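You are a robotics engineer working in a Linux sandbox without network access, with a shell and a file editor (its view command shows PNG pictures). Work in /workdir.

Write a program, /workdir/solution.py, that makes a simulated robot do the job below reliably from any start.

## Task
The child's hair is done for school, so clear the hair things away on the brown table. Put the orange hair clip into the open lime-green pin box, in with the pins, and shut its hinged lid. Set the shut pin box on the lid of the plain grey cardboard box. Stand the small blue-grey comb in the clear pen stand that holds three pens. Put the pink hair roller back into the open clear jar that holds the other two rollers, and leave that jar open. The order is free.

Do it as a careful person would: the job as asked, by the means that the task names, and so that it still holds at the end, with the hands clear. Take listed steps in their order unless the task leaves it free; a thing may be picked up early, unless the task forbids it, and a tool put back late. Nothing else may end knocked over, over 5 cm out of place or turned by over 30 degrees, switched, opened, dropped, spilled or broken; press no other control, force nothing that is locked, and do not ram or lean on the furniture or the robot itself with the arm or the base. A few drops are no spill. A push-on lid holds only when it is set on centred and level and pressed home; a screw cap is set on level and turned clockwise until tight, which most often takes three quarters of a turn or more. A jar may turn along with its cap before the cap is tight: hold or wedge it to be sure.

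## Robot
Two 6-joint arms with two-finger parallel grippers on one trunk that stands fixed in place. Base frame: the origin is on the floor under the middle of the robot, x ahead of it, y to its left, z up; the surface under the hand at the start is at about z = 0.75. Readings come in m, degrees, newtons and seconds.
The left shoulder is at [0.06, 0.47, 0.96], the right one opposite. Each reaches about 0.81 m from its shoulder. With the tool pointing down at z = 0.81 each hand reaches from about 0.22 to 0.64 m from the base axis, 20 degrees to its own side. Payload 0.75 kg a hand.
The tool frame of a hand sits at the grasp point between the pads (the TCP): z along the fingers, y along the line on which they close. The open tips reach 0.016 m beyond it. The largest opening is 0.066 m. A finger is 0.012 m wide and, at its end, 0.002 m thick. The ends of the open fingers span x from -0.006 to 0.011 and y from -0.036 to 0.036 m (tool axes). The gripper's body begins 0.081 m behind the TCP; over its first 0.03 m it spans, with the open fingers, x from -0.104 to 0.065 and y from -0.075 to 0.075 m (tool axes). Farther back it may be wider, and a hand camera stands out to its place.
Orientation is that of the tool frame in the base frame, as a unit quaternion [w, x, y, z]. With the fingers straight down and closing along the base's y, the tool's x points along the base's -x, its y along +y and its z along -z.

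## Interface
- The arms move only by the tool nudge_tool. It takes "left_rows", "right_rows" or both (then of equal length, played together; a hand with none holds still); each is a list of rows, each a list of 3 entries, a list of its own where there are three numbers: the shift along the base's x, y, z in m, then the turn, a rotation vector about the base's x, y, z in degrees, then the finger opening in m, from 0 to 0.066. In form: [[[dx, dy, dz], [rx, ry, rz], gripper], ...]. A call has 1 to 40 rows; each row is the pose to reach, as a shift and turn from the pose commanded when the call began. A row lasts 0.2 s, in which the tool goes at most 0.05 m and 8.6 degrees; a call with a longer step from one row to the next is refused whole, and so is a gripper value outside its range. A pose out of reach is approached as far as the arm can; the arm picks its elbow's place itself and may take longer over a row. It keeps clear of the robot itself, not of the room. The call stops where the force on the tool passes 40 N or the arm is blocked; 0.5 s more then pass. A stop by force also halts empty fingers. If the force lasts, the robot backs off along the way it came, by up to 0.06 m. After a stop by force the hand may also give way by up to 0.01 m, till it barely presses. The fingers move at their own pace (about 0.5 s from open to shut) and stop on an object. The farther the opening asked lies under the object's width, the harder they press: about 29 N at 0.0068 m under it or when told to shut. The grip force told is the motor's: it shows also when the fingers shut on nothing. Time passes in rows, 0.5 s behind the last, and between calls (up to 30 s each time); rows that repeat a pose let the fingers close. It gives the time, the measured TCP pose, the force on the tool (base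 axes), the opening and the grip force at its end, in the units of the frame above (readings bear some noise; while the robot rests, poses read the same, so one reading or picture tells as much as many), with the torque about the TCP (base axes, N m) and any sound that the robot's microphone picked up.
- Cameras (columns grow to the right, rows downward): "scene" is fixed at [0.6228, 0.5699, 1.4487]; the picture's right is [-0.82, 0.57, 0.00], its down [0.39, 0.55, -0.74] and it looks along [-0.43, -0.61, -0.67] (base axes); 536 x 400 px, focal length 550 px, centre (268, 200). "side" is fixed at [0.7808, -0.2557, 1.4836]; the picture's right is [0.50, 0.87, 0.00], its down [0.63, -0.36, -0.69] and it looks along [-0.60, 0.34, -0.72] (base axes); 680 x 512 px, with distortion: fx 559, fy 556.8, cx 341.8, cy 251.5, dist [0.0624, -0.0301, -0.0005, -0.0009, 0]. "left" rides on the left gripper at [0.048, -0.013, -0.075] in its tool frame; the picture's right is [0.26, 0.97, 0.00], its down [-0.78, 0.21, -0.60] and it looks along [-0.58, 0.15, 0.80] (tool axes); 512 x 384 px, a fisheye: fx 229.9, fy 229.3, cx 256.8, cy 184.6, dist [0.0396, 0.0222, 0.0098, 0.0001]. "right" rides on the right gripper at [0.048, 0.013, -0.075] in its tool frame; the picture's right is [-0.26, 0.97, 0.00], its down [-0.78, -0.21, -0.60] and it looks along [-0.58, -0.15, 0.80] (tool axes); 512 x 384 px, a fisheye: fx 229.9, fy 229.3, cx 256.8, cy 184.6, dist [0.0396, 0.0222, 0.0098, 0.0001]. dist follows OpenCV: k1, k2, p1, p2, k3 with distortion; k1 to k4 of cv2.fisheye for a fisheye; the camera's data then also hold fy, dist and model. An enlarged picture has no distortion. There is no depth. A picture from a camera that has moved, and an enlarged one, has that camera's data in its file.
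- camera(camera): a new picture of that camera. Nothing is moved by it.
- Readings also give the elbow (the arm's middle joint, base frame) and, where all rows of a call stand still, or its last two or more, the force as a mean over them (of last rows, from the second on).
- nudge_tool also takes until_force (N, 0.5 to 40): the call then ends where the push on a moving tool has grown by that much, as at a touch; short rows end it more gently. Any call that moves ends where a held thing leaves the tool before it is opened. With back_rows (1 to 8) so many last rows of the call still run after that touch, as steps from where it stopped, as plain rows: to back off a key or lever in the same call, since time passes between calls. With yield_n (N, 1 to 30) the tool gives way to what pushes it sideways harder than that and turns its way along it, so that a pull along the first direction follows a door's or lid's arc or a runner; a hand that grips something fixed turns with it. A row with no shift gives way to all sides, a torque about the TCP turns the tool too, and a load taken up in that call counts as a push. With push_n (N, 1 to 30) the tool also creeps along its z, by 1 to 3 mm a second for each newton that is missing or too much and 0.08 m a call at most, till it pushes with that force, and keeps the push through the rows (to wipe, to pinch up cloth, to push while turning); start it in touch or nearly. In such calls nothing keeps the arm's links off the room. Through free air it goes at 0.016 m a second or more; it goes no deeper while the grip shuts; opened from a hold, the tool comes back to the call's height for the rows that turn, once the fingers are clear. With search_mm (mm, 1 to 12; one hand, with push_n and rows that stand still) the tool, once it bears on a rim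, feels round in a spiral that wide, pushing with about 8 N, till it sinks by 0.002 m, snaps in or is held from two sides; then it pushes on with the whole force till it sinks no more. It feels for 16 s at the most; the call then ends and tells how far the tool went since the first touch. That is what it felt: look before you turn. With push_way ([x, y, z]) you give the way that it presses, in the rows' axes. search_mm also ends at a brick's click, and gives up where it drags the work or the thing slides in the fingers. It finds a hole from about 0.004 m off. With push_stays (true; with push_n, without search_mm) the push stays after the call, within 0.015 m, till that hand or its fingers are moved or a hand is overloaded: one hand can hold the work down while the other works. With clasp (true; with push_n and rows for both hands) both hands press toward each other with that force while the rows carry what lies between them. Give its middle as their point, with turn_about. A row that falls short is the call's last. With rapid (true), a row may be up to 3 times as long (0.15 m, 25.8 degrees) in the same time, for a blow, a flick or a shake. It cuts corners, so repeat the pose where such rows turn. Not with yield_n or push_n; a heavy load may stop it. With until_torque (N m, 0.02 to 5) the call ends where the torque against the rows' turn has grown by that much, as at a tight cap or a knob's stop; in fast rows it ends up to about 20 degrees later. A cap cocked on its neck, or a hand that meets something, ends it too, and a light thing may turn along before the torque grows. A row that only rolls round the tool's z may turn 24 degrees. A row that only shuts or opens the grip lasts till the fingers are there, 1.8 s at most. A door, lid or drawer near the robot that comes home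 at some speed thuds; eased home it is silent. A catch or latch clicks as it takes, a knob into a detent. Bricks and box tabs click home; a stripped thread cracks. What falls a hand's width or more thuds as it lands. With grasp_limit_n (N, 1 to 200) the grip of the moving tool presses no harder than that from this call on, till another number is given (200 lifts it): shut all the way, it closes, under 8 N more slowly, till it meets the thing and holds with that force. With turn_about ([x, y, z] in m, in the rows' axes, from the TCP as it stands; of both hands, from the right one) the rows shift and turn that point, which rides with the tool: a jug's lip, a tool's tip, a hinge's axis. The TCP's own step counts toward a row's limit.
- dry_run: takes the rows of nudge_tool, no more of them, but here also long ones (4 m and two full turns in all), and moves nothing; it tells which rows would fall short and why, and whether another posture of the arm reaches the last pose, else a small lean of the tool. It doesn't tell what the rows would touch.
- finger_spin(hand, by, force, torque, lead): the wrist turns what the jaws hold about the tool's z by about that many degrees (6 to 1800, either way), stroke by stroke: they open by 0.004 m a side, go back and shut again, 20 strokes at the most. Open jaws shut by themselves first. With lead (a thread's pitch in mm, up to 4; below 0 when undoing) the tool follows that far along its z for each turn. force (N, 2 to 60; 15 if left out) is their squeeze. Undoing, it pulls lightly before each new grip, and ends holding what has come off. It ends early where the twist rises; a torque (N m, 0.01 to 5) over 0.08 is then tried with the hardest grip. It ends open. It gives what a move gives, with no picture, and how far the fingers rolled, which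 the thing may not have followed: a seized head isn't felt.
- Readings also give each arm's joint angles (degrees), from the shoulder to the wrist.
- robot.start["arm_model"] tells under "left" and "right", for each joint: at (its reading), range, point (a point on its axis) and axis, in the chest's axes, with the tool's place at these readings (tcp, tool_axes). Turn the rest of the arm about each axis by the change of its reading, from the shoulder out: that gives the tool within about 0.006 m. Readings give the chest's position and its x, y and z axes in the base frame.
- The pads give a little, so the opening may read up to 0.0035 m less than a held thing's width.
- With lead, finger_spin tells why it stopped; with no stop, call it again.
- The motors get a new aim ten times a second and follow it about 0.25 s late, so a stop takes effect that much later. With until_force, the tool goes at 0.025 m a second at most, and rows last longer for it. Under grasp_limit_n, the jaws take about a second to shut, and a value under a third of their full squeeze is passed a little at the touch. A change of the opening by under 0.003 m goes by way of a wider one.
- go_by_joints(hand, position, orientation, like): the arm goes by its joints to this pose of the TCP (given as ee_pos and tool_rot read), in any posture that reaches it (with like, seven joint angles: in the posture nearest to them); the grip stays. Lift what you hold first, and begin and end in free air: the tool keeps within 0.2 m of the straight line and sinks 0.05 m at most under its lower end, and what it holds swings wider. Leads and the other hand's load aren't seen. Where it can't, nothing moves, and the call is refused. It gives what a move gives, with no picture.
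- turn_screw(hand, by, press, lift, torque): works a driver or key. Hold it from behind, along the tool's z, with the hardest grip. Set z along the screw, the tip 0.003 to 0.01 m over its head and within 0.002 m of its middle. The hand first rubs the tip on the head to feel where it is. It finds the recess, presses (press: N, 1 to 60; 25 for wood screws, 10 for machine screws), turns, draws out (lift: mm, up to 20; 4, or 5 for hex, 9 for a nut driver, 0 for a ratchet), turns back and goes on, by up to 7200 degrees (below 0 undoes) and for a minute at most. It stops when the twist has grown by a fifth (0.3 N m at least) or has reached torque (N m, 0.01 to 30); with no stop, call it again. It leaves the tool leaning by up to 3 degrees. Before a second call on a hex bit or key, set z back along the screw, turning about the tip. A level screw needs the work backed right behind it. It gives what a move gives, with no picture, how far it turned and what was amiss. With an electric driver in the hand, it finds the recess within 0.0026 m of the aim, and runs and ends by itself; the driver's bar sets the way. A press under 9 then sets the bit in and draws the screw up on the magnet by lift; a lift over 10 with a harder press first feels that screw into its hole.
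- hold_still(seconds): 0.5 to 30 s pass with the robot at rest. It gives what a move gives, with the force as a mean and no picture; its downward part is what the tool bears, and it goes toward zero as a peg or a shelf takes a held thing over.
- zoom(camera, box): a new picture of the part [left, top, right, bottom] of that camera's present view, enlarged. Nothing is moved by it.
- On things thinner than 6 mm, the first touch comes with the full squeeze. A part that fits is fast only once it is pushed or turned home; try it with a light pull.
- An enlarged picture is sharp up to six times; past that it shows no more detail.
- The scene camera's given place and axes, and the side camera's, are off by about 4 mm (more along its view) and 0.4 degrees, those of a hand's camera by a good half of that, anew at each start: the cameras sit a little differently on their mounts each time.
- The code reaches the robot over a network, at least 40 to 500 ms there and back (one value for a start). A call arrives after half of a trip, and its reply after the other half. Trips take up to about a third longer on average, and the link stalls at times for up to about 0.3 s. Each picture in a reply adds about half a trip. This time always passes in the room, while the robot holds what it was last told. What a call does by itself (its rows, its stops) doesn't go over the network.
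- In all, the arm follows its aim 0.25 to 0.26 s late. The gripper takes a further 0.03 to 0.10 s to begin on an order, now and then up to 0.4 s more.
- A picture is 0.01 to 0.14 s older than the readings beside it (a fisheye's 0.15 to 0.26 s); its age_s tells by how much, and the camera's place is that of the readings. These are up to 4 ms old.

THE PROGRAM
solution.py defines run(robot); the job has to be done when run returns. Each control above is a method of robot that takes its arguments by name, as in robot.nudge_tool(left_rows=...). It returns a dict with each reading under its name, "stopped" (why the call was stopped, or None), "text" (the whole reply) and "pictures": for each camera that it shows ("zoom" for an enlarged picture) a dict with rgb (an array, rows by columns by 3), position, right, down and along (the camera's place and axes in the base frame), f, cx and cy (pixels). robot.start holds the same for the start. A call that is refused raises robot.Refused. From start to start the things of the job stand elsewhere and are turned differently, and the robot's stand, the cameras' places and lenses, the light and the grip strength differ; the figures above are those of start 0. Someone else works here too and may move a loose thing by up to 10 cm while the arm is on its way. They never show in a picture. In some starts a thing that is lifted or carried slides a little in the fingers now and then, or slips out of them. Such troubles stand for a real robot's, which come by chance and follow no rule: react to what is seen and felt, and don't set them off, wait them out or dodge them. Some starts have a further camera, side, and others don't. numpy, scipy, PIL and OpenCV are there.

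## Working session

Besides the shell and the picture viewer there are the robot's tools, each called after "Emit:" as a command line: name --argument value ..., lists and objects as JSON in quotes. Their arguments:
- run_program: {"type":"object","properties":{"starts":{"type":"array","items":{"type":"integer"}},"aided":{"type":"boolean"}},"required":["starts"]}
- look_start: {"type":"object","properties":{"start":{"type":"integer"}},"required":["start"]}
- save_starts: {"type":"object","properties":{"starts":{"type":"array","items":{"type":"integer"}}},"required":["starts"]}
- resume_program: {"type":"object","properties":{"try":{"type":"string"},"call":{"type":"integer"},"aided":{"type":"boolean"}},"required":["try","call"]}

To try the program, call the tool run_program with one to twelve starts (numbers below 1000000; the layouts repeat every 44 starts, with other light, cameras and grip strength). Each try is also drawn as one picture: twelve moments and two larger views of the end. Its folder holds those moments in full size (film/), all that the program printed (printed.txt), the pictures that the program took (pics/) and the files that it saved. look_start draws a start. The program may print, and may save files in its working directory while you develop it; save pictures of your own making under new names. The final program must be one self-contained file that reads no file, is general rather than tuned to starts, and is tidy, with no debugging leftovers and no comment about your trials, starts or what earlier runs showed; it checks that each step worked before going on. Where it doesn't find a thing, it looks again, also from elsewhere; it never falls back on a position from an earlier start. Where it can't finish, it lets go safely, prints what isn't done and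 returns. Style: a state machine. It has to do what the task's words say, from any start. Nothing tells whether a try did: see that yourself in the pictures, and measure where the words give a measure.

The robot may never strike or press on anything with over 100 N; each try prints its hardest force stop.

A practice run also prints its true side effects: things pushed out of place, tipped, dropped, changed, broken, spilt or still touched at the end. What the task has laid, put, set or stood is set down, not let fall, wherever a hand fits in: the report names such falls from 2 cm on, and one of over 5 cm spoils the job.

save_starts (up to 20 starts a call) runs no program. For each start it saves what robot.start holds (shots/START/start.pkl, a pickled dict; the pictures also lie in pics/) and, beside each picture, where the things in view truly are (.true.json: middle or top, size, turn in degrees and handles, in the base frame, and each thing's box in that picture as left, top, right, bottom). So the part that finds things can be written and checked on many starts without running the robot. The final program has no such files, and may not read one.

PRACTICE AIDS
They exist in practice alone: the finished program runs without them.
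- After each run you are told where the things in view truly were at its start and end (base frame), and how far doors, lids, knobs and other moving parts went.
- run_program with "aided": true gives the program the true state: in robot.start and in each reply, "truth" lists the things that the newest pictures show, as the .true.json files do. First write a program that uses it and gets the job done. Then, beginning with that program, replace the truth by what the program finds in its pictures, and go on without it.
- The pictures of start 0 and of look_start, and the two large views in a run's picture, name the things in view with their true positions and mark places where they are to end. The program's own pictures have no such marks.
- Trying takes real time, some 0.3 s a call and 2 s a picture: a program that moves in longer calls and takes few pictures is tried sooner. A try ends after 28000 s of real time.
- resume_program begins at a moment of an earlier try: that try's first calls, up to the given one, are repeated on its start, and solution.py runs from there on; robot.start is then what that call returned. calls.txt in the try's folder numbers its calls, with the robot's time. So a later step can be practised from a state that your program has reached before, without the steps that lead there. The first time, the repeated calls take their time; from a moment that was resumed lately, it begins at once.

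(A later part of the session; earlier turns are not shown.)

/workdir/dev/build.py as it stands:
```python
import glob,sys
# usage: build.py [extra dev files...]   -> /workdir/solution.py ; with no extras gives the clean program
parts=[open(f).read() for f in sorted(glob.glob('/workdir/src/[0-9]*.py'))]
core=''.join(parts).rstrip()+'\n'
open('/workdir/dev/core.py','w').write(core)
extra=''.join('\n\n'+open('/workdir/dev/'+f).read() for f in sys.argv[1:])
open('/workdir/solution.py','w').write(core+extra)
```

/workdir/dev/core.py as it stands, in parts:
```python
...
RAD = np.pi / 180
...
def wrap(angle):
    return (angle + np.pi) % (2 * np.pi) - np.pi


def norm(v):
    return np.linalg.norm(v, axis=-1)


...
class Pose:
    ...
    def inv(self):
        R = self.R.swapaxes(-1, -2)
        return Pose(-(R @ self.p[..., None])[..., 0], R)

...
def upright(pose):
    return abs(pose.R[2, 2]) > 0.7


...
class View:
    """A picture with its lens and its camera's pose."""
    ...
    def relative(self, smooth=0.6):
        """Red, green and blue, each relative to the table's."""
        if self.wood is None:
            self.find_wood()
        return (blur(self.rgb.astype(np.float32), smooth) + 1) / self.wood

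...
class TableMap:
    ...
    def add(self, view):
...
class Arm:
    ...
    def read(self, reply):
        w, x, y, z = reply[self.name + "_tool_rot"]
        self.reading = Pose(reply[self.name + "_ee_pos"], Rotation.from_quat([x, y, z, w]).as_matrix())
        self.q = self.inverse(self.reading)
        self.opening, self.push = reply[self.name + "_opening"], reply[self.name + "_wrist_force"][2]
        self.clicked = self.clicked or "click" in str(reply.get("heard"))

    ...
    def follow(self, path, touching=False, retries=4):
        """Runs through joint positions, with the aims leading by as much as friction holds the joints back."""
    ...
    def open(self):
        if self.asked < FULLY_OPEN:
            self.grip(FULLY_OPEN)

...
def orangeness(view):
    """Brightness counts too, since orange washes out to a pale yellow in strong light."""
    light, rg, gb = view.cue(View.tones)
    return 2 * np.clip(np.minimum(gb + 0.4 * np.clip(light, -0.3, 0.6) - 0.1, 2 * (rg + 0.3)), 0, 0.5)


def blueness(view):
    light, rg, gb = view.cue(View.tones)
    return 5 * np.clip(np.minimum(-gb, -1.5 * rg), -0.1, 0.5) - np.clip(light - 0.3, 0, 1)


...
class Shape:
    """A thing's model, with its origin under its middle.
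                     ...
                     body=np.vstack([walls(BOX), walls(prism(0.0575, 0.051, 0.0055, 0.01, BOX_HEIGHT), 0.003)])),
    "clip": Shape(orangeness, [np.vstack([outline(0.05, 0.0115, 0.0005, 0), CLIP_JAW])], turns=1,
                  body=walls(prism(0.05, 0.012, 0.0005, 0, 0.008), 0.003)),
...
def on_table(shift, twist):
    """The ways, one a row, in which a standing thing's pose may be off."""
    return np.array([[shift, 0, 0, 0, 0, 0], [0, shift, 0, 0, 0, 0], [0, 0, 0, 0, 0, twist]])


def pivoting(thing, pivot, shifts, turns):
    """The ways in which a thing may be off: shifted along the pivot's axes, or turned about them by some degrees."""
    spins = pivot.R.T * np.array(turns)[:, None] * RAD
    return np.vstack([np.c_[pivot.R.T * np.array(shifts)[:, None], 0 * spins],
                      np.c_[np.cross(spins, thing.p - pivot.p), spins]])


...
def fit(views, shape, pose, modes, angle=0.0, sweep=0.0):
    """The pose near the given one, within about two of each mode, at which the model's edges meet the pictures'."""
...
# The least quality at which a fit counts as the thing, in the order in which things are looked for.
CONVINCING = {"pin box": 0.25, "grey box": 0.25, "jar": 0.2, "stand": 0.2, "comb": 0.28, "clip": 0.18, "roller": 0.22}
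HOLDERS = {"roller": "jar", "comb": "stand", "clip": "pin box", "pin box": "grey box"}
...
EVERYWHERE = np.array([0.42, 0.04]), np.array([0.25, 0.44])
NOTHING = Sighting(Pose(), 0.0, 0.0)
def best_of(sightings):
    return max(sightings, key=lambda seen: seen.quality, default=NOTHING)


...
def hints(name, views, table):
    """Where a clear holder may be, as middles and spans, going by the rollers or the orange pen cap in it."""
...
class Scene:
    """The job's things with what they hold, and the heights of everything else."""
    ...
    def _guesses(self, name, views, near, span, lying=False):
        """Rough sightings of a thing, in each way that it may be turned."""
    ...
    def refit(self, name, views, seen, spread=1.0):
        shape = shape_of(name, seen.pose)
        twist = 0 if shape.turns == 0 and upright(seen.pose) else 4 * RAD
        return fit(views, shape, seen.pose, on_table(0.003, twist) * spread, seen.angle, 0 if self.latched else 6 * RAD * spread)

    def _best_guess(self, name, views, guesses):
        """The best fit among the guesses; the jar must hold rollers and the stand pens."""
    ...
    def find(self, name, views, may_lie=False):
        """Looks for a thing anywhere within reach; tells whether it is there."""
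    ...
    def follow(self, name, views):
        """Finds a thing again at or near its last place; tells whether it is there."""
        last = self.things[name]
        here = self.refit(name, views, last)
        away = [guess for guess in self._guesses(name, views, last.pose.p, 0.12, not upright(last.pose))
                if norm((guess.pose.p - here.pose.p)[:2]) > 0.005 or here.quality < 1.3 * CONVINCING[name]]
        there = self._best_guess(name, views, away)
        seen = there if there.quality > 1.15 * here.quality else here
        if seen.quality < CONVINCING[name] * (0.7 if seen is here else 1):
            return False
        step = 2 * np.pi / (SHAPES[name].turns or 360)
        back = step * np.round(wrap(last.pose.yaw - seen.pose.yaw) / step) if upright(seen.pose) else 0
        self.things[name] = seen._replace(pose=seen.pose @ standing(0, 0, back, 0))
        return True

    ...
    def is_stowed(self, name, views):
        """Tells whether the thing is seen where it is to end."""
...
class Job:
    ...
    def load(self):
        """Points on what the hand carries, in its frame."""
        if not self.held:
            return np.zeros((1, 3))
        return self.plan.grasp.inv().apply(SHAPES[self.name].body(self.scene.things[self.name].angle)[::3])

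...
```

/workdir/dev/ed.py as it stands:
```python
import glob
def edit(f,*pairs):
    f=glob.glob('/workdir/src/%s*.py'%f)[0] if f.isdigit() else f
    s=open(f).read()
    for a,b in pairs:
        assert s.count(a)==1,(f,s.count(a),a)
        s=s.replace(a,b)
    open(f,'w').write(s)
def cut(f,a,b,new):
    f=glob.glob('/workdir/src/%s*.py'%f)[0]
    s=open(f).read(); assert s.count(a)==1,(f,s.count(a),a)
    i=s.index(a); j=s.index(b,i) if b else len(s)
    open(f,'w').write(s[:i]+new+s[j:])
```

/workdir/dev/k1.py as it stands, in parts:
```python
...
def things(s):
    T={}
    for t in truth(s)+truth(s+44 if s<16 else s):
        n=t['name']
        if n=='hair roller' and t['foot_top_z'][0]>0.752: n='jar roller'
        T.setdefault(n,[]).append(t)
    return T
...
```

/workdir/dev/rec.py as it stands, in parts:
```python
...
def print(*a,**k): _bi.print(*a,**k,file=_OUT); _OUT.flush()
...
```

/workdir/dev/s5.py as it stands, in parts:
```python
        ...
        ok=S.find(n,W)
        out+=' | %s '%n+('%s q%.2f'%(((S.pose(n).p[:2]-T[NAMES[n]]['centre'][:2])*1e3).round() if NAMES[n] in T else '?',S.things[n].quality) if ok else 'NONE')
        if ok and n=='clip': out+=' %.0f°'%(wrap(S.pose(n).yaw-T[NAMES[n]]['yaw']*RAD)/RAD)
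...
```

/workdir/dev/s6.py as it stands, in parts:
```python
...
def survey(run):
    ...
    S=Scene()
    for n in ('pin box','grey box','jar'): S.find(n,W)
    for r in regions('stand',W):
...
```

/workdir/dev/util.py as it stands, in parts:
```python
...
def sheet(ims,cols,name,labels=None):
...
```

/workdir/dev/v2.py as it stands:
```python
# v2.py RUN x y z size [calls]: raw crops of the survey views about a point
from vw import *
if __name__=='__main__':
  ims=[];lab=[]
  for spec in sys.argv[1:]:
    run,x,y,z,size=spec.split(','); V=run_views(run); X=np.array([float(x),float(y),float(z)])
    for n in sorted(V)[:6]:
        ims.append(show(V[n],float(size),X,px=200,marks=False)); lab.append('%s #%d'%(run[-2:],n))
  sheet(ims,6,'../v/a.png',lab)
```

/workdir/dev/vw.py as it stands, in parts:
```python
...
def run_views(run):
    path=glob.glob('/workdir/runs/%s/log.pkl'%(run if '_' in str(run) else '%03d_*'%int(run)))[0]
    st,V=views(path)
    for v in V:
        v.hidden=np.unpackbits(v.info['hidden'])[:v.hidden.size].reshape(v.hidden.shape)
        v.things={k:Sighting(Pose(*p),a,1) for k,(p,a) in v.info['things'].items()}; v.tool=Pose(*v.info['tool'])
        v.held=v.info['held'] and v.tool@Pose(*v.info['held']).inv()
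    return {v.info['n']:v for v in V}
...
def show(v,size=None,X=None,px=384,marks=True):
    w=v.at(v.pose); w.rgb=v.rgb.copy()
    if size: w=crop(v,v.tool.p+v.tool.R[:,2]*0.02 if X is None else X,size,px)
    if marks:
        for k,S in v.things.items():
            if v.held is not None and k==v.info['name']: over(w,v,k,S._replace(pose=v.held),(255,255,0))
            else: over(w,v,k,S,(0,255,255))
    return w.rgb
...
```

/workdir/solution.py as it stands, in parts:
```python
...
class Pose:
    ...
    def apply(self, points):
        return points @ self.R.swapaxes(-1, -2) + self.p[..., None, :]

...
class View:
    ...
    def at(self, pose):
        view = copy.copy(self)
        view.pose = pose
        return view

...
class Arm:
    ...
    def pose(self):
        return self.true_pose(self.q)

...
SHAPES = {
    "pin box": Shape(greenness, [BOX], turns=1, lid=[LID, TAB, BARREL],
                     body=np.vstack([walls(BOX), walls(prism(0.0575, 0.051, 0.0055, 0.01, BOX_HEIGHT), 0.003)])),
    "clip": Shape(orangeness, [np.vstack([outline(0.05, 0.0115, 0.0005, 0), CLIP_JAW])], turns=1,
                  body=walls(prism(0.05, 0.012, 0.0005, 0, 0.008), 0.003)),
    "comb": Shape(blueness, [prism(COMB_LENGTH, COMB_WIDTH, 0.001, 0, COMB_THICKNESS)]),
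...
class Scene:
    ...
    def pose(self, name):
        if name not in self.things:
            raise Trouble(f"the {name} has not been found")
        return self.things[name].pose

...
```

View /workdir/v/a.png

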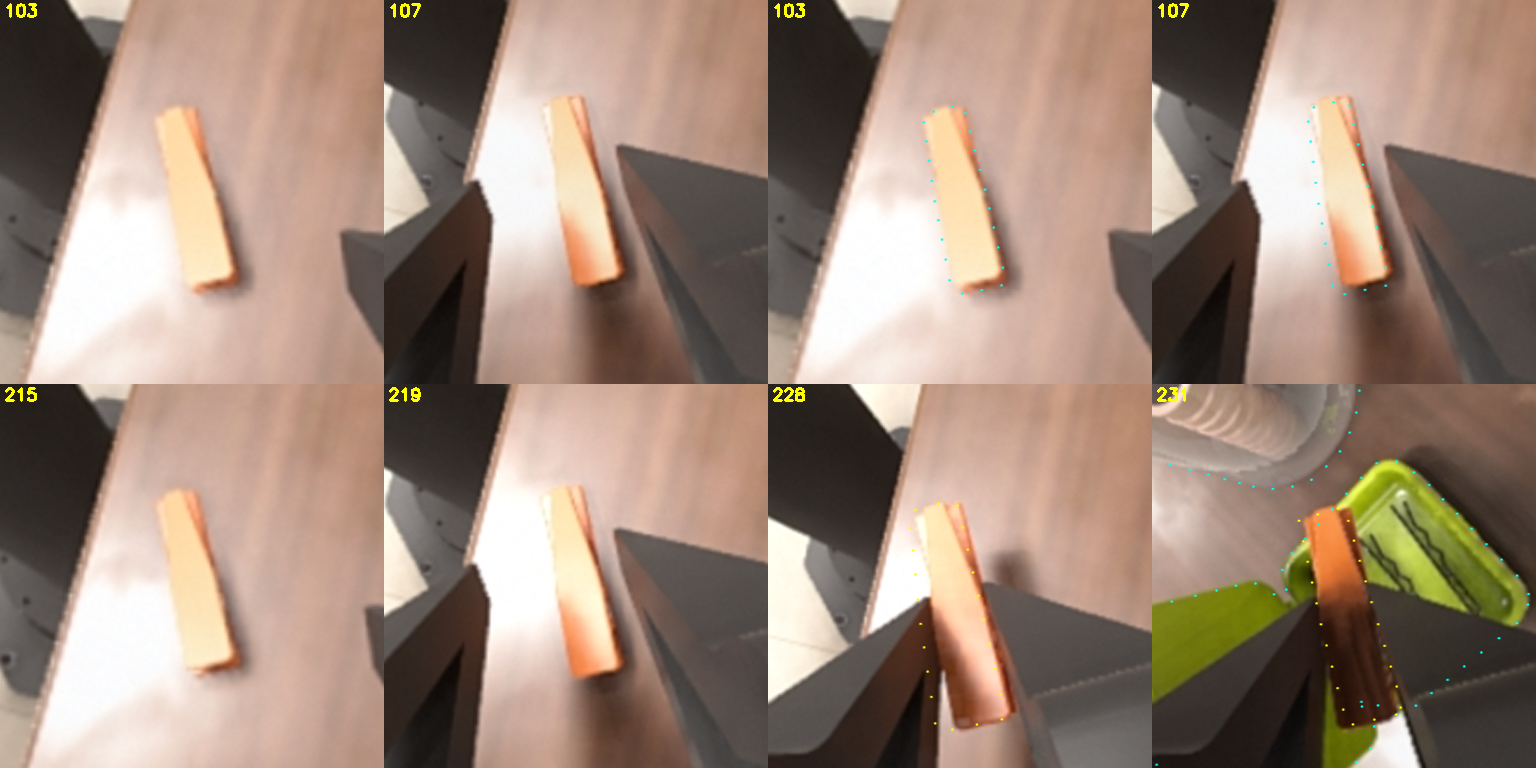

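```bash
cd /workdir/dev; cat > cu.py <<'E'
# cu.py CUE RUN:call:size:thing ... : picture and cue side by side
from vw import *
import solution as S_
cue=globals()[sys.argv[1]]
ims=[];lab=[]
for a in sys.argv[2:]:
    run,n,size,th=a.split(':'); v=run_views(run)[int(n)]
    X=v.things[th].pose.apply(SHAPES[th].points).mean(0) if th in v.things and v.held is None else v.tool.p
    ims.append(show(v,float(size),X,px=256,marks=False)); lab.append(run[-2:]+' '+n)
    c=cue(v); w=v.at(v.pose); w.rgb=np.uint8(np.clip(np.dstack([c]*3)*200+40,0,255))
    ims.append(show(w,float(size),X,px=256,marks=False)); lab.append(str(v.wood.round()))
sheet(ims,6,'../v/a.png',lab)
E
sed -i '/import solution as S_/d' cu.py; python3 cu.py orangeness 033_start10:103:0.1:clip 033_start10:107:0.1:clip 033_start10:228:0.1:clip 033_start10:231:0.1:clip 033_start15:76:0.1:clip 033_start15:80:0.1:clip 033_start23:78:0.1:clip 033_start23:81:0.1:clip 033_start22:134:0.1:clip 033_start22:146:0.1:clip 033_start22:185:0.1:clip 033_start21:152:0.1:clip
```

```text
(no output)
```

View /workdir/v/a.png

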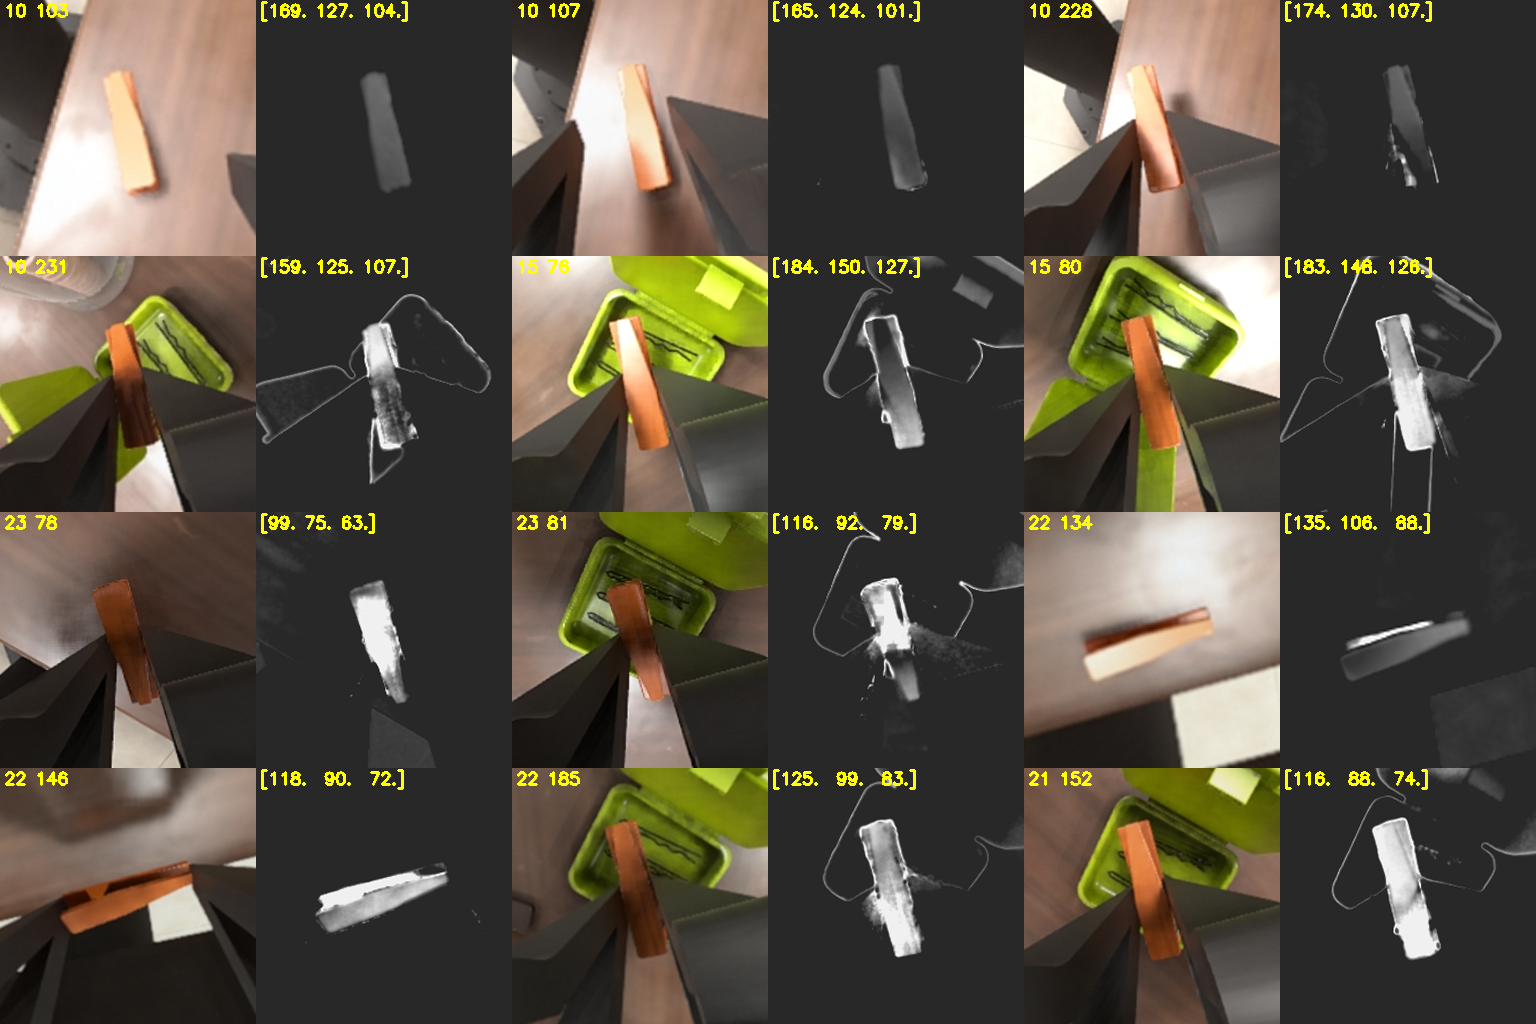

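```bash
cd /workdir/dev; cat > cb.py <<'E'
from vw import *
import os
if not os.path.exists('/tmp/clipviews.pkl'):
    D=[]
    for d in sorted(glob.glob('/workdir/runs/03[123]_*')):
        run=d.split('/')[-1]; V=run_views(run)
        for n,v in sorted(V.items()):
            if v.info.get('name')=='clip' and 'clip' in v.things and norm(v.tool.p-v.things['clip'].pose.p)<0.15 or (v.info.get('name')=='clip' and v.held is not None):
                v.relative(); D.append((run,n,v))
    pickle.dump(D,open('/tmp/clipviews.pkl','wb'))
D=pickle.load(open('/tmp/clipviews.pkl','rb'))
def c0(view): return orangeness(view)
def c1(view):
    light, rg, gb = view.cue(View.tones)
    return 2.5 * np.clip(np.minimum(gb + 0.4 * np.clip(light, -0.3, 0.6), 2 * (rg + 0.3)), 0, 0.4)
def c2(view):
    r,g,b=view.relative().transpose(2,0,1); return 2*r-g-b
def c3(view):
    r,g,b=view.relative().transpose(2,0,1); return orangeness(view)+0.5*(2*r-g-b)
def c4(view):
    light, rg, gb = view.cue(View.tones); L=np.clip(light, -0.3, 0.6)
    return 2.5 * np.clip(np.minimum(gb + 0.4 * L, rg + 0.1+0.5*np.maximum(L,0)), 0, 0.4)
def c5(view):
    light, rg, gb = view.cue(View.tones); L=np.clip(light, -0.3, 0.6)
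    return 3 * np.clip(np.minimum(gb + 0.5 * L-0.03, rg + 0.05+0.6*np.maximum(L,0)), 0, 0.5)
def c6(view):
    light, rg, gb = view.cue(View.tones); L=np.clip(light, -0.3, 0.6)
    return 2 * np.clip(gb +1.5*rg + 0.8*L, -0.1, 0.8)
def c7(view):
    light, rg, gb = view.cue(View.tones); L=np.clip(light, -0.3, 0.6)
    return 3 * np.clip(np.minimum(gb + 0.5 * L-0.03, 0.5*(gb +1.5*rg + 1.2*L)), 0, 0.5)
if __name__=='__main__':
  for cn in sys.argv[1:]:
    sh=copy.copy(SHAPES['clip']); sh.cue=globals()[cn]
    Q=[];Z=[];R=[];base={};HQ=[]
    for run,n,v in D:
        if v.held is None:
            if not upright(v.things['clip'].pose) or v.things['clip'].pose.p[2]>0.7515: continue
            s=fit([v],sh,v.things['clip'].pose,on_table(0.003,4*RAD)); Q.append((s.quality,run[-7:],n)); last=v.things['clip'].pose; base.pop(run,None); lv=v
        else:
            if run not in base:
                g=lv.tool.inv()@last
                if norm(lv.tool.p-last.p)>0.02: g=v.tool.inv()@v.held
                else:
                    t=lv.tool@g; g=lv.tool.inv()@fit([lv],sh,t,pivoting(t,lv.tool,[0.002,0.0004,0.002],[1,4,1])).pose
                base[run]=g
            t=v.tool@base[run]; M=pivoting(t,v.tool,[0.002,0.0004,0.002],[1,4,1])
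            st,a,b=(fit([v],sh,t,M*k) for k in (0.15,1,3)); s=best_of([a,b])
            Z.append(((v.tool.inv()@s.pose).p-base[run].p)*1e3); R.append(s.quality/st.quality); HQ.append(s.quality)
    Q.sort(); Z=np.array(Z); R=np.array(R)
    print(cn,len(Q),'q pct',np.percentile([q[0] for q in Q],[0,10,25,50]).round(2),[(round(float(q[0]),2),)+q[1:] for q in Q[:3]])
    print('   held',len(Z),'q',np.percentile(HQ,[0,10,50]).round(2),'mean',Z.mean(0).round(1),'rms',np.sqrt((Z**2).mean(0)).round(1),'slid',(R>1.3).sum(),'ratio',np.percentile(R,[50,75,90]).round(2),flush=True)
E
export OMP_NUM_THREADS=1; python3 cb.py c0; (python3 cb.py c1 c2 c3 c4 > /tmp/a.txt &  python3 cb.py c5 c6 c7 > /tmp/b.txt; wait); cat /tmp/a.txt /tmp/b.txt
```

```text
c0 80 q pct [-0.    0.14  0.29  0.36] [(-0.0, 'start17', 134), (0.11, 'start10', 163), (0.11, 'start10', 135)]
   held 62 q [0.2  0.28 0.43] mean [-0.1  0.3  1.8] rms [2.2 1.3 6.1] slid 44 ratio [1.46 2.09 5.06]
c1 80 q pct [0.   0.29 0.37 0.45] [(0.0, 'start17', 134), (0.23, 'start10', 191), (0.24, 'start10', 219)]
   held 62 q [0.21 0.33 0.47] mean [0.  0.3 0.7] rms [1.4 1.6 4.6] slid 30 ratio [1.29 1.94 3.71]
c2 80 q pct [0.04 0.37 0.4  0.46] [(0.04, 'start17', 134), (0.19, 'start22', 163), (0.2, 'start22', 169)]
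   held 62 q [0.2  0.34 0.4 ] mean [-0.4  0.2  2.6] rms [1.8 1.2 4.5] slid 12 ratio [1.08 1.2  1.54]
c3 80 q pct [0.02 0.32 0.4  0.5 ] [(0.02, 'start17', 134), (0.27, '_start7', 136), (0.28, 'start22', 163)]
   held 62 q [0.32 0.39 0.51] mean [0.2 0.4 1.2] rms [1.7 1.5 4.8] slid 25 ratio [1.22 1.55 1.89]
c4 80 q pct [0.   0.29 0.37 0.45] [(0.0, 'start17', 134), (0.24, 'start10', 191), (0.24, 'start10', 163)]
   held 62 q [0.21 0.35 0.46] mean [-1.1  0.1  3.2] rms [1.7 1.6 4.7] slid 25 ratio [1.26 1.52 4.23]
c5 80 q pct [-0.    0.31  0.42  0.5 ] [(-0.0, 'start17', 134), (0.24, 'start10', 191), (0.24, 'start10', 135)]
   held 62 q [0.3  0.39 0.52] mean [-1.6 -0.   5. ] rms [2.2 1.5 6.8] slid 29 ratio [1.28 1.55 3.61]
c6 80 q pct [0.02 0.4  0.49 0.58] [(0.02, 'start17', 134), (0.36, 'start10', 191), (0.37, '_start7', 136)]
   held 62 q [0.19 0.22 0.37] mean [0.5 0.4 1.1] rms [2.9 1.2 4.7] slid 29 ratio [1.28 1.5  2.21]
c7 80 q pct [-0.    0.3   0.42  0.51] [(-0.0, 'start17', 134), (0.23, 'start10', 191), (0.25, 'start10', 219)]
   held 62 q [0.2  0.27 0.37] mean [-0.3  0.2  2. ] rms [2.5 1.3 5.4] slid 30 ratio [1.3  1.55 2.45]
```

```bash
cd /workdir/dev; python3 - <<'E'
s=open('cb.py').read()
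s=s.replace("if __name__","""def c8(view):
    r,g,b=view.relative().transpose(2,0,1); return 0.5*c1(view)+0.8*(2*r-g-b)
def c9(view):
    r,g,b=view.relative().transpose(2,0,1); return 0.5*orangeness(view)+(2*r-g-b)
def c10(view):
    r,g,b=view.relative().transpose(2,0,1); return 1.5*(2*r-g-b)/(0.5+r/2)
def c11(view):
    r,g,b=view.relative().transpose(2,0,1); return 1.5*(1.7*r-0.7*g-b)/(0.5+r/2)
def c12(view):
    r,g,b=view.relative().transpose(2,0,1); return 0.5*orangeness(view)+(2*r-g-b)/(0.5+r/2)
def c13(view):
    r,g,b=view.relative().transpose(2,0,1); return (2.2*r-g-b)
if __name__""")
open('cb.py','w').write(s)
E
export OMP_NUM_THREADS=1; (python3 cb.py c8 c9 c10 > /tmp/a.txt &  python3 cb.py c11 c12 c13 > /tmp/b.txt; wait); cat /tmp/a.txt /tmp/b.txt
```

```text
c8 80 q pct [0.03 0.39 0.43 0.52] [(0.03, 'start17', 134), (0.29, '_start7', 136), (0.3, 'start22', 163)]
   held 62 q [0.34 0.4  0.47] mean [-0.1  0.4  1.9] rms [1.4 1.4 4.6] slid 16 ratio [1.11 1.36 1.69]
c9 80 q pct [0.04 0.4  0.44 0.53] [(0.04, 'start17', 134), (0.26, 'start22', 163), (0.27, '_start7', 136)]
   held 62 q [0.32 0.39 0.5 ] mean [-0.1  0.3  2.1] rms [1.5 1.3 5.1] slid 16 ratio [1.11 1.31 1.71]
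c10 80 q pct [0.06 0.42 0.46 0.5 ] [(0.06, 'start17', 134), (0.22, 'start22', 169), (0.26, 'start22', 163)]
   held 62 q [0.29 0.38 0.46] mean [-0.4  0.3  2.3] rms [1.3 1.3 4.6] slid 16 ratio [1.1 1.3 1.7]
c11 80 q pct [0.06 0.4  0.44 0.48] [(0.06, 'start17', 134), (0.21, 'start22', 169), (0.24, 'start22', 163)]
   held 62 q [0.22 0.34 0.42] mean [-0.3  0.2  2.3] rms [1.8 1.2 4.4] slid 14 ratio [1.13 1.29 1.63]
c12 80 q pct [0.04 0.39 0.42 0.49] [(0.04, 'start17', 134), (0.25, 'start22', 169), (0.25, 'start22', 163)]
   held 62 q [0.33 0.39 0.48] mean [0.1 0.3 2.1] rms [1.6 1.4 4.6] slid 18 ratio [1.14 1.42 1.66]
c13 80 q pct [0.04 0.38 0.42 0.5 ] [(0.04, 'start17', 134), (0.23, 'start22', 163), (0.23, 'start22', 169)]
   held 62 q [0.26 0.35 0.44] mean [-0.4  0.2  3.2] rms [1.5 1.3 5.1] slid 16 ratio [1.1  1.29 1.62]
```

```bash
cd /workdir/dev; python3 - <<'E'
from ed import *
edit('40',('''def blueness(view):''','''def warmth(view):
    r, g, b = view.relative().transpose(2, 0, 1)
    return 2 * r - g - b + 0.5 * view.cue(orangeness)


def blueness(view):'''),('"clip": Shape(orangeness,','"clip": Shape(warmth,'))
E
python3 build.py x_trace.py rec.py; cat > s8.py <<'E'
from s6 import *
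for d in sorted(glob.glob('/workdir/runs/'+sys.argv[1])):
    run=d.split('/')[-1]; W,T=survey(run); S=Scene(); [S.table.add(v) for v in W]; out=''
    for n in CONVINCING:
        ok=S.find(n,W)
        if n not in sys.argv[2:]: continue
        c=T[NAMES[n]]['centre'][:2]
        out+=' | %s '%n+('%s q%.2f'%((((S.pose(n).p[:2]-c)*1e3).round()),S.things[n].quality) if ok else 'NONE')
        if n=='clip':
            if ok: out+=' %.0f°'%(wrap(S.pose(n).yaw-T[NAMES[n]]['yaw']*RAD)/RAD)
        G=[g for r in [EVERYWHERE]+hints(n,W,S.table) for g in S._guesses(n,W,*r) if norm(g.pose.p[:2]-c)>0.03]
        f=S._best_guess(n,W,G); out+=' false %.2f'%f.quality
    print(run,len(W),out,flush=True)
E
export OMP_NUM_THREADS=1; time ((python3 s8.py '03[3]_*' clip stand jar > /tmp/a.txt; python3 s8.py '025_*' clip stand jar >>/tmp/a.txt) & python3 s8.py '03[12]_*' clip stand jar > /tmp/b.txt; wait); cat /tmp/a.txt /tmp/b.txt
```

```text
033_start10 9  | jar [-3. -9.] q0.47 false 0.00 | stand [-3. -9.] q0.39 false 0.18 | clip [-1. -4.] q0.34 -177° false 0.20
033_start11 9  | jar [1. 4.] q0.40 false 0.00 | stand [1. 3.] q0.35 false 0.29 | clip [0. 4.] q0.52 -179° false 0.00
033_start12 9  | jar [-3. -5.] q0.44 false 0.00 | stand [-3. -4.] q0.36 false 0.16 | clip [-3. -5.] q0.60 -179° false 0.00
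033_start15 9  | jar [4. 2.] q0.47 false 0.08 | stand [3. 3.] q0.37 false 0.21 | clip [5. 1.] q0.26 4° false 0.21
033_start16 9  | jar [ 9. -0.] q0.50 false 0.10 | stand [8. 0.] q0.42 false 0.13 | clip [ 8. -2.] q0.57 179° false 0.00
033_start21 9  | jar [-4.  2.] q0.46 false 0.09 | stand [-3.  3.] q0.41 false 0.13 | clip [-5.  0.] q0.41 179° false 0.18
033_start22 9  | jar [-3.  1.] q0.43 false 0.00 | stand [-2.  1.] q0.40 false 0.11 | clip [-6.  0.] q0.44 180° false 0.19
033_start23 9  | jar [ 8. -3.] q0.42 false 0.00 | stand [ 8. -4.] q0.40 false 0.20 | clip [11.  0.] q0.55 179° false 0.00
025_start1 6  | jar [-5. -2.] q0.31 false 0.10 | stand [-6.  0.] q0.29 false 0.22 | clip [-8. -0.] q0.59 179° false 0.00
025_start13 6  | jar [8. 4.] q0.32 false 0.10 | stand [7. 4.] q0.36 false 0.24 | clip [6. 5.] q0.57 178° false 0.00
025_start17 6  | jar [ 3. -1.] q0.49 false 0.13 | stand [ 4. -1.] q0.44 false 0.18 | clip [ 3. -1.] q0.44 -178° false 0.00
025_start19 6  | jar [-5. 10.] q0.46 false 0.11 | stand [-6. 10.] q0.44 false 0.30 | clip [-3.  9.] q0.59 -179° false 0.00
025_start20 7  | jar [-5. -2.] q0.39 false 0.00 | stand [-7. -3.] q0.40 false 0.26 | clip [-7. -3.] q0.55 180° false 0.00
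025_start24 6  | jar [  1. -10.] q0.49 false 0.00 | stand [  1. -12.] q0.43 false 0.15 | clip [ 1. -8.] q0.55 173° false 0.27
025_start33 6  | jar [9. 8.] q0.46 false 0.00 | stand [10.  8.] q0.41 false 0.13 | clip [ 7. 11.] q0.55 -178° false 0.00
025_start35 6  | jar [ 6. -4.] q0.45 false 0.00 | stand [ 6. -4.] q0.42 false 0.27 | clip [ 4. -4.] q0.56 -179° false 0.19
031_start1 6  | jar [-5. -2.] q0.30 false 0.10 | stand [-5.  0.] q0.29 false 0.21 | clip [-8. -1.] q0.58 -180° false 0.00
031_start17 6  | jar [ 3. -1.] q0.48 false 0.13 | stand [ 3. -1.] q0.44 false 0.18 | clip [ 2. -2.] q0.44 -178° false 0.00
031_start18 7  | jar [ 4. -3.] q0.42 false 0.04 | stand [ 2. -3.] q0.40 false 0.26 | clip [ 5. -3.] q0.59 -179° false 0.00
031_start19 6  | jar [-6. 10.] q0.46 false 0.11 | stand [-6.  9.] q0.43 false 0.30 | clip [-3.  9.] q0.58 -177° false 0.00
031_start24 6  | jar [  1. -10.] q0.49 false 0.00 | stand [  1. -12.] q0.42 false 0.15 | clip [-0. -9.] q0.53 172° false 0.27
031_start3 6  | jar [-9.  1.] q0.38 false 0.00 | stand [-9.  3.] q0.35 false 0.20 | clip [-10.   1.] q0.55 178° false 0.00
031_start30 6  | jar [-2. -0.] q0.46 false 0.00 | stand [-3.  0.] q0.42 false 0.25 | clip [-2.  1.] q0.63 -179° false 0.00
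031_start38 6  | jar [ 4. -4.] q0.45 false 0.00 | stand [ 5. -4.] q0.41 false 0.19 | clip [ 4. -6.] q0.45 -178° false 0.25
032_start10 7  | jar [-2. -8.] q0.48 false 0.00 | stand [-3. -8.] q0.45 false 0.11 | clip [-2. -4.] q0.29 -178° false 0.22
032_start18 7  | jar [ 4. -3.] q0.42 false 0.04 | stand [ 2. -3.] q0.40 false 0.27 | clip [ 4. -2.] q0.58 -177° false 0.00
032_start22 7  | jar [-2. -0.] q0.42 false 0.13 | stand [-2.  1.] q0.41 false 0.19 | clip [-6. -1.] q0.38 179° false 0.00
032_start35 6  | jar [ 6. -4.] q0.45 false 0.00 | stand [ 6. -4.] q0.41 false 0.27 | clip [ 4. -4.] q0.55 -180° false 0.20
032_start38 6  | jar [ 4. -4.] q0.45 false 0.00 | stand [ 5. -3.] q0.41 false 0.18 | clip [ 4. -6.] q0.45 -178° false 0.24
032_start6 6  | jar [11. -4.] q0.48 false 0.00 | stand [12. -4.] q0.42 false 0.28 | clip [10. -2.] q0.48 180° false 0.00
032_start7 7  | jar [3. 3.] q0.41 false 0.00 | stand [3. 4.] q0.40 false 0.28 | clip [-3.  7.] q0.44 -177° false 0.21
032_start8 7  | jar [-4.  2.] q0.23 false 0.00 | stand [-2.  1.] q0.39 false 0.16 | clip [-2.  2.] q0.45 -177° false 0.00
real	3m7.394s
user	5m48.657s
sys	0m2.841s
```

```bash
cd /workdir/dev; python3 v2.py 033_start15,0.454,-0.160,0.755,0.12 033_start10,0.283,-0.163,0.755,0.12 033_start22,0.263,-0.25,0.755,0.3
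```

```text
(no output)
```

View /workdir/v/a.png

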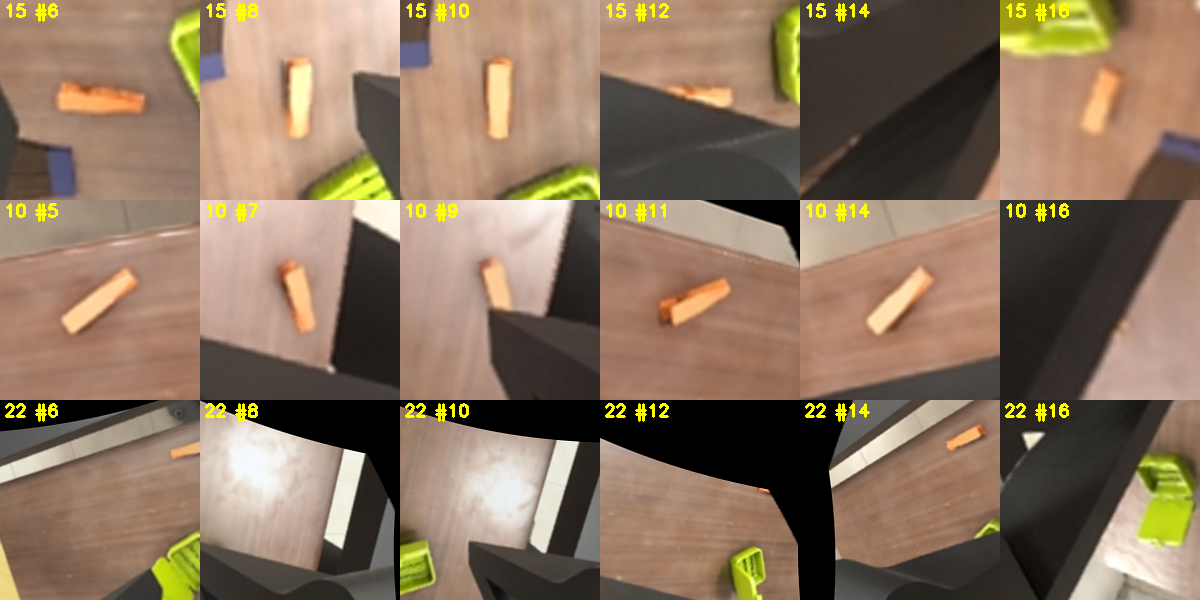

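```bash
cd /workdir/dev; python3 - <<'E'
s=open('cb.py').read()
s=s.replace("if __name__","""def c14(view):
    r,g,b=view.relative().transpose(2,0,1); return c1(view)+0.5*(2*r-g-b)
def c15(view):
    r,g,b=view.relative().transpose(2,0,1); return 1.5*orangeness(view)+0.6*(2.3*r-g-b)
def c16(view):
    r,g,b=view.relative().transpose(2,0,1); return 1*orangeness(view)+0.8*(2.4*r-g-b)
def c17(view):
    r,g,b=view.relative().transpose(2,0,1); return 0.7*orangeness(view)+1*(2*r-0.5*g-1.1*b)
if __name__""")
open('cb.py','w').write(s)
E
cat > s9.py <<'E'
from s6 import *
import cb
for run in sys.argv[1].split():
    W,T=survey(run); S=Scene(); out=''
    for n in ('pin box','grey box'): S.find(n,W)
    for cn in sys.argv[2:]:
        SHAPES['clip'].cue=getattr(cb,cn); n='clip'; c=T[NAMES[n]]['centre'][:2]
        G=S._guesses(n,W,*EVERYWHERE); F=[S.refit(n,W,g,1.5) for g in G]
        ok=[f for f in F if norm(f.pose.p[:2]-c)<0.03]; t=best_of(ok); f=best_of([f for f in F if norm(f.pose.p[:2]-c)>=0.03])
        out+=' | %s %.2f%s/%.2f'%(cn,t.quality,' ' if abs(wrap(t.pose.yaw-T[NAMES[n]]['yaw']*RAD))>2 else 'F',f.quality)
    print(run,out,flush=True)
E
export OMP_NUM_THREADS=1; A='c0 c3 c8 c9 c14 c15 c16 c17'; (python3 s9.py '033_start15 033_start10 033_start22 033_start21 031_start24 031_start38 032_start7 031_start17' $A > /tmp/a.txt & python3 cb.py c14 c15 c16 c17 > /tmp/b.txt; wait); cat /tmp/a.txt /tmp/b.txt
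```

```text
033_start15  | c0 0.33 /0.00 | c3 0.34 /0.00 | c8 0.31 /0.18 | c9 0.26F/0.21 | c14 0.45 /0.00 | c15 0.46 /0.00 | c16 0.41 /0.00 | c17 0.39 /0.00
033_start10  | c0 0.31 /0.00 | c3 0.37 /0.00 | c8 0.36 /0.00 | c9 0.34 /0.20 | c14 0.46 /0.00 | c15 0.49 /0.00 | c16 0.45 /0.00 | c17 0.44 /0.00
033_start22  | c0 0.36 /0.00 | c3 0.45 /0.00 | c8 0.46 /0.00 | c9 0.44 /0.19 | c14 0.51 /0.00 | c15 0.54 /0.00 | c16 0.52 /0.00 | c17 0.51 /0.00
033_start21  | c0 0.37 /0.00 | c3 0.44 /0.00 | c8 0.43 /0.00 | c9 0.41 /0.18 | c14 0.50 /0.00 | c15 0.54 /0.00 | c16 0.52 /0.00 | c17 0.51 /0.00
031_start24  | c0 0.37 /0.00 | c3 0.50 /0.19 | c8 0.49 /0.24 | c9 0.53 /0.27 | c14 0.49 /0.17 | c15 0.58 /0.00 | c16 0.57 /0.22 | c17 0.57 /0.23
031_start38  | c0 0.44 /0.00 | c3 0.50 /0.00 | c8 0.46 /0.00 | c9 0.45 /0.25 | c14 0.56 /0.00 | c15 0.61 /0.00 | c16 0.58 /0.00 | c17 0.57 /0.00
032_start7  | c0 0.23 /0.10 | c3 0.38 /0.00 | c8 0.41 /0.16 | c9 0.44 /0.21 | c14 0.41 /0.00 | c15 0.45 /0.00 | c16 0.46 /0.00 | c17 0.46 /0.00
031_start17  | c0 0.43 /0.00 | c3 0.49 /0.00 | c8 0.46 /0.00 | c9 0.44 /0.00 | c14 0.55 /0.00 | c15 0.60 /0.00 | c16 0.56 /0.00 | c17 0.55 /0.00
c14 80 q pct [0.01 0.4  0.47 0.55] [(0.01, 'start17', 134), (0.3, '_start7', 136), (0.36, 'start10', 191)]
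   held 62 q [0.34 0.44 0.53] mean [0.1 0.4 1. ] rms [1.5 1.5 4.6] slid 19 ratio [1.15 1.49 2.  ]
c15 80 q pct [0.01 0.38 0.5  0.6 ] [(0.01, 'start17', 134), (0.33, '_start7', 136), (0.35, 'start10', 163)]
   held 62 q [0.34 0.48 0.59] mean [0.1 0.2 1.5] rms [1.6 1.3 4.7] slid 26 ratio [1.23 1.5  1.84]
c16 80 q pct [0.02 0.41 0.49 0.59] [(0.02, 'start17', 134), (0.31, '_start7', 136), (0.35, 'start22', 163)]
   held 62 q [0.36 0.44 0.56] mean [-0.   0.3  1.7] rms [1.7 1.4 4.9] slid 17 ratio [1.16 1.4  1.64]
c17 80 q pct [0.02 0.42 0.49 0.58] [(0.02, 'start17', 134), (0.3, '_start7', 136), (0.34, 'start22', 163)]
   held 62 q [0.31 0.42 0.52] mean [-0.1  0.3  1.8] rms [1.5 1.4 4.9] slid 17 ratio [1.1  1.34 1.78]
```

```bash
cd /workdir/dev; python3 - <<'E'
from ed import *
edit('40',('''    return 2 * r - g - b + 0.5 * view.cue(orangeness)''','''    return 0.6 * (2.3 * r - g - b) + 1.5 * view.cue(orangeness)'''))
edit('70',('"clip": 0.18','"clip": 0.26'),
('''                if norm((guess.pose.p - here.pose.p)[:2]) > 0.005 or here.quality < 1.3 * CONVINCING[name]]''',
'''                if norm((guess.pose.p - here.pose.p)[:2]) > 0.005 or here.quality < 1.3 * CONVINCING[name] or name == "clip"]'''))
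E
python3 build.py x_trace.py rec.py; cat > sb.py <<'E'
from vw import *
for d in sorted(glob.glob('/workdir/runs/'+sys.argv[1])):
    run=d.split('/')[-1]; V=run_views(run); N=sorted(V)
    h=[n for n in N if V[n].held is not None and V[n].info['name']=='clip']
    if not h: continue
    W=[V[n] for n in N if n>h[-1]][:2]; S=Scene(); S.things=dict(W[0].things); S.follow('pin box',W); ok=S.is_stowed('clip',W)
    out='%s %s q%.2f %s'%(run,ok,S.things['clip'].quality,((S.pose('pin box').inv()@S.pose('clip')).p*1e3).round())
    # empty box: the last views before the clip came
    E=[V[n] for n in N if n<h[0] and V[n].info['ok'] and not V[n].things][:8]
    S.things['clip']=NOTHING; CONVINCING['clip']=0; S.is_stowed('clip',E); CONVINCING['clip']=0.26
    print(out,'empty q%.2f'%S.things['clip'].quality,flush=True)
E
export OMP_NUM_THREADS=1; (python3 sb.py '033_*' > /tmp/a.txt & python3 sb.py '03[12]_*' > /tmp/b.txt; wait); cat /tmp/a.txt /tmp/b.txt
```

```text
033_start10 True q0.67 [4. 1. 5.] empty q0.16
033_start11 True q0.68 [-1.  1.  4.] empty q0.21
033_start12 True q0.58 [-2.  0.  5.] empty q0.20
033_start15 True q0.54 [-5.  4.  6.] empty q0.21
033_start16 True q0.65 [ 2. -0.  5.] empty q0.21
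033_start21 True q0.46 [-1. -2.  5.] empty q0.23
033_start22 True q0.52 [-1. -4.  4.] empty q0.20
033_start23 True q0.67 [ 5. -3.  6.] empty q0.21
031_start1 True q0.64 [0. 2. 5.] empty q0.03
031_start17 True q0.66 [-0. -2.  5.] empty q0.01
031_start19 True q0.61 [3. 0. 4.] empty q0.05
031_start24 True q0.63 [-1.  4.  4.] empty q0.02
031_start3 True q0.61 [1. 3. 4.] empty q0.14
031_start30 True q0.62 [-2.  1.  5.] empty q0.02
031_start38 True q0.56 [ 5. -4.  5.] empty q0.13
032_start18 True q0.65 [-2. -4.  5.] empty q0.03
032_start35 True q0.57 [-4. -0.  3.] empty q0.14
032_start38 True q0.66 [-3.  1.  5.] empty q0.13
032_start6 True q0.66 [-0.  0.  5.] empty q0.20
032_start7 True q0.65 [-0. -7.  4.] empty q0.21
032_start8 True q0.67 [-2. -1.  5.] empty q0.22
```

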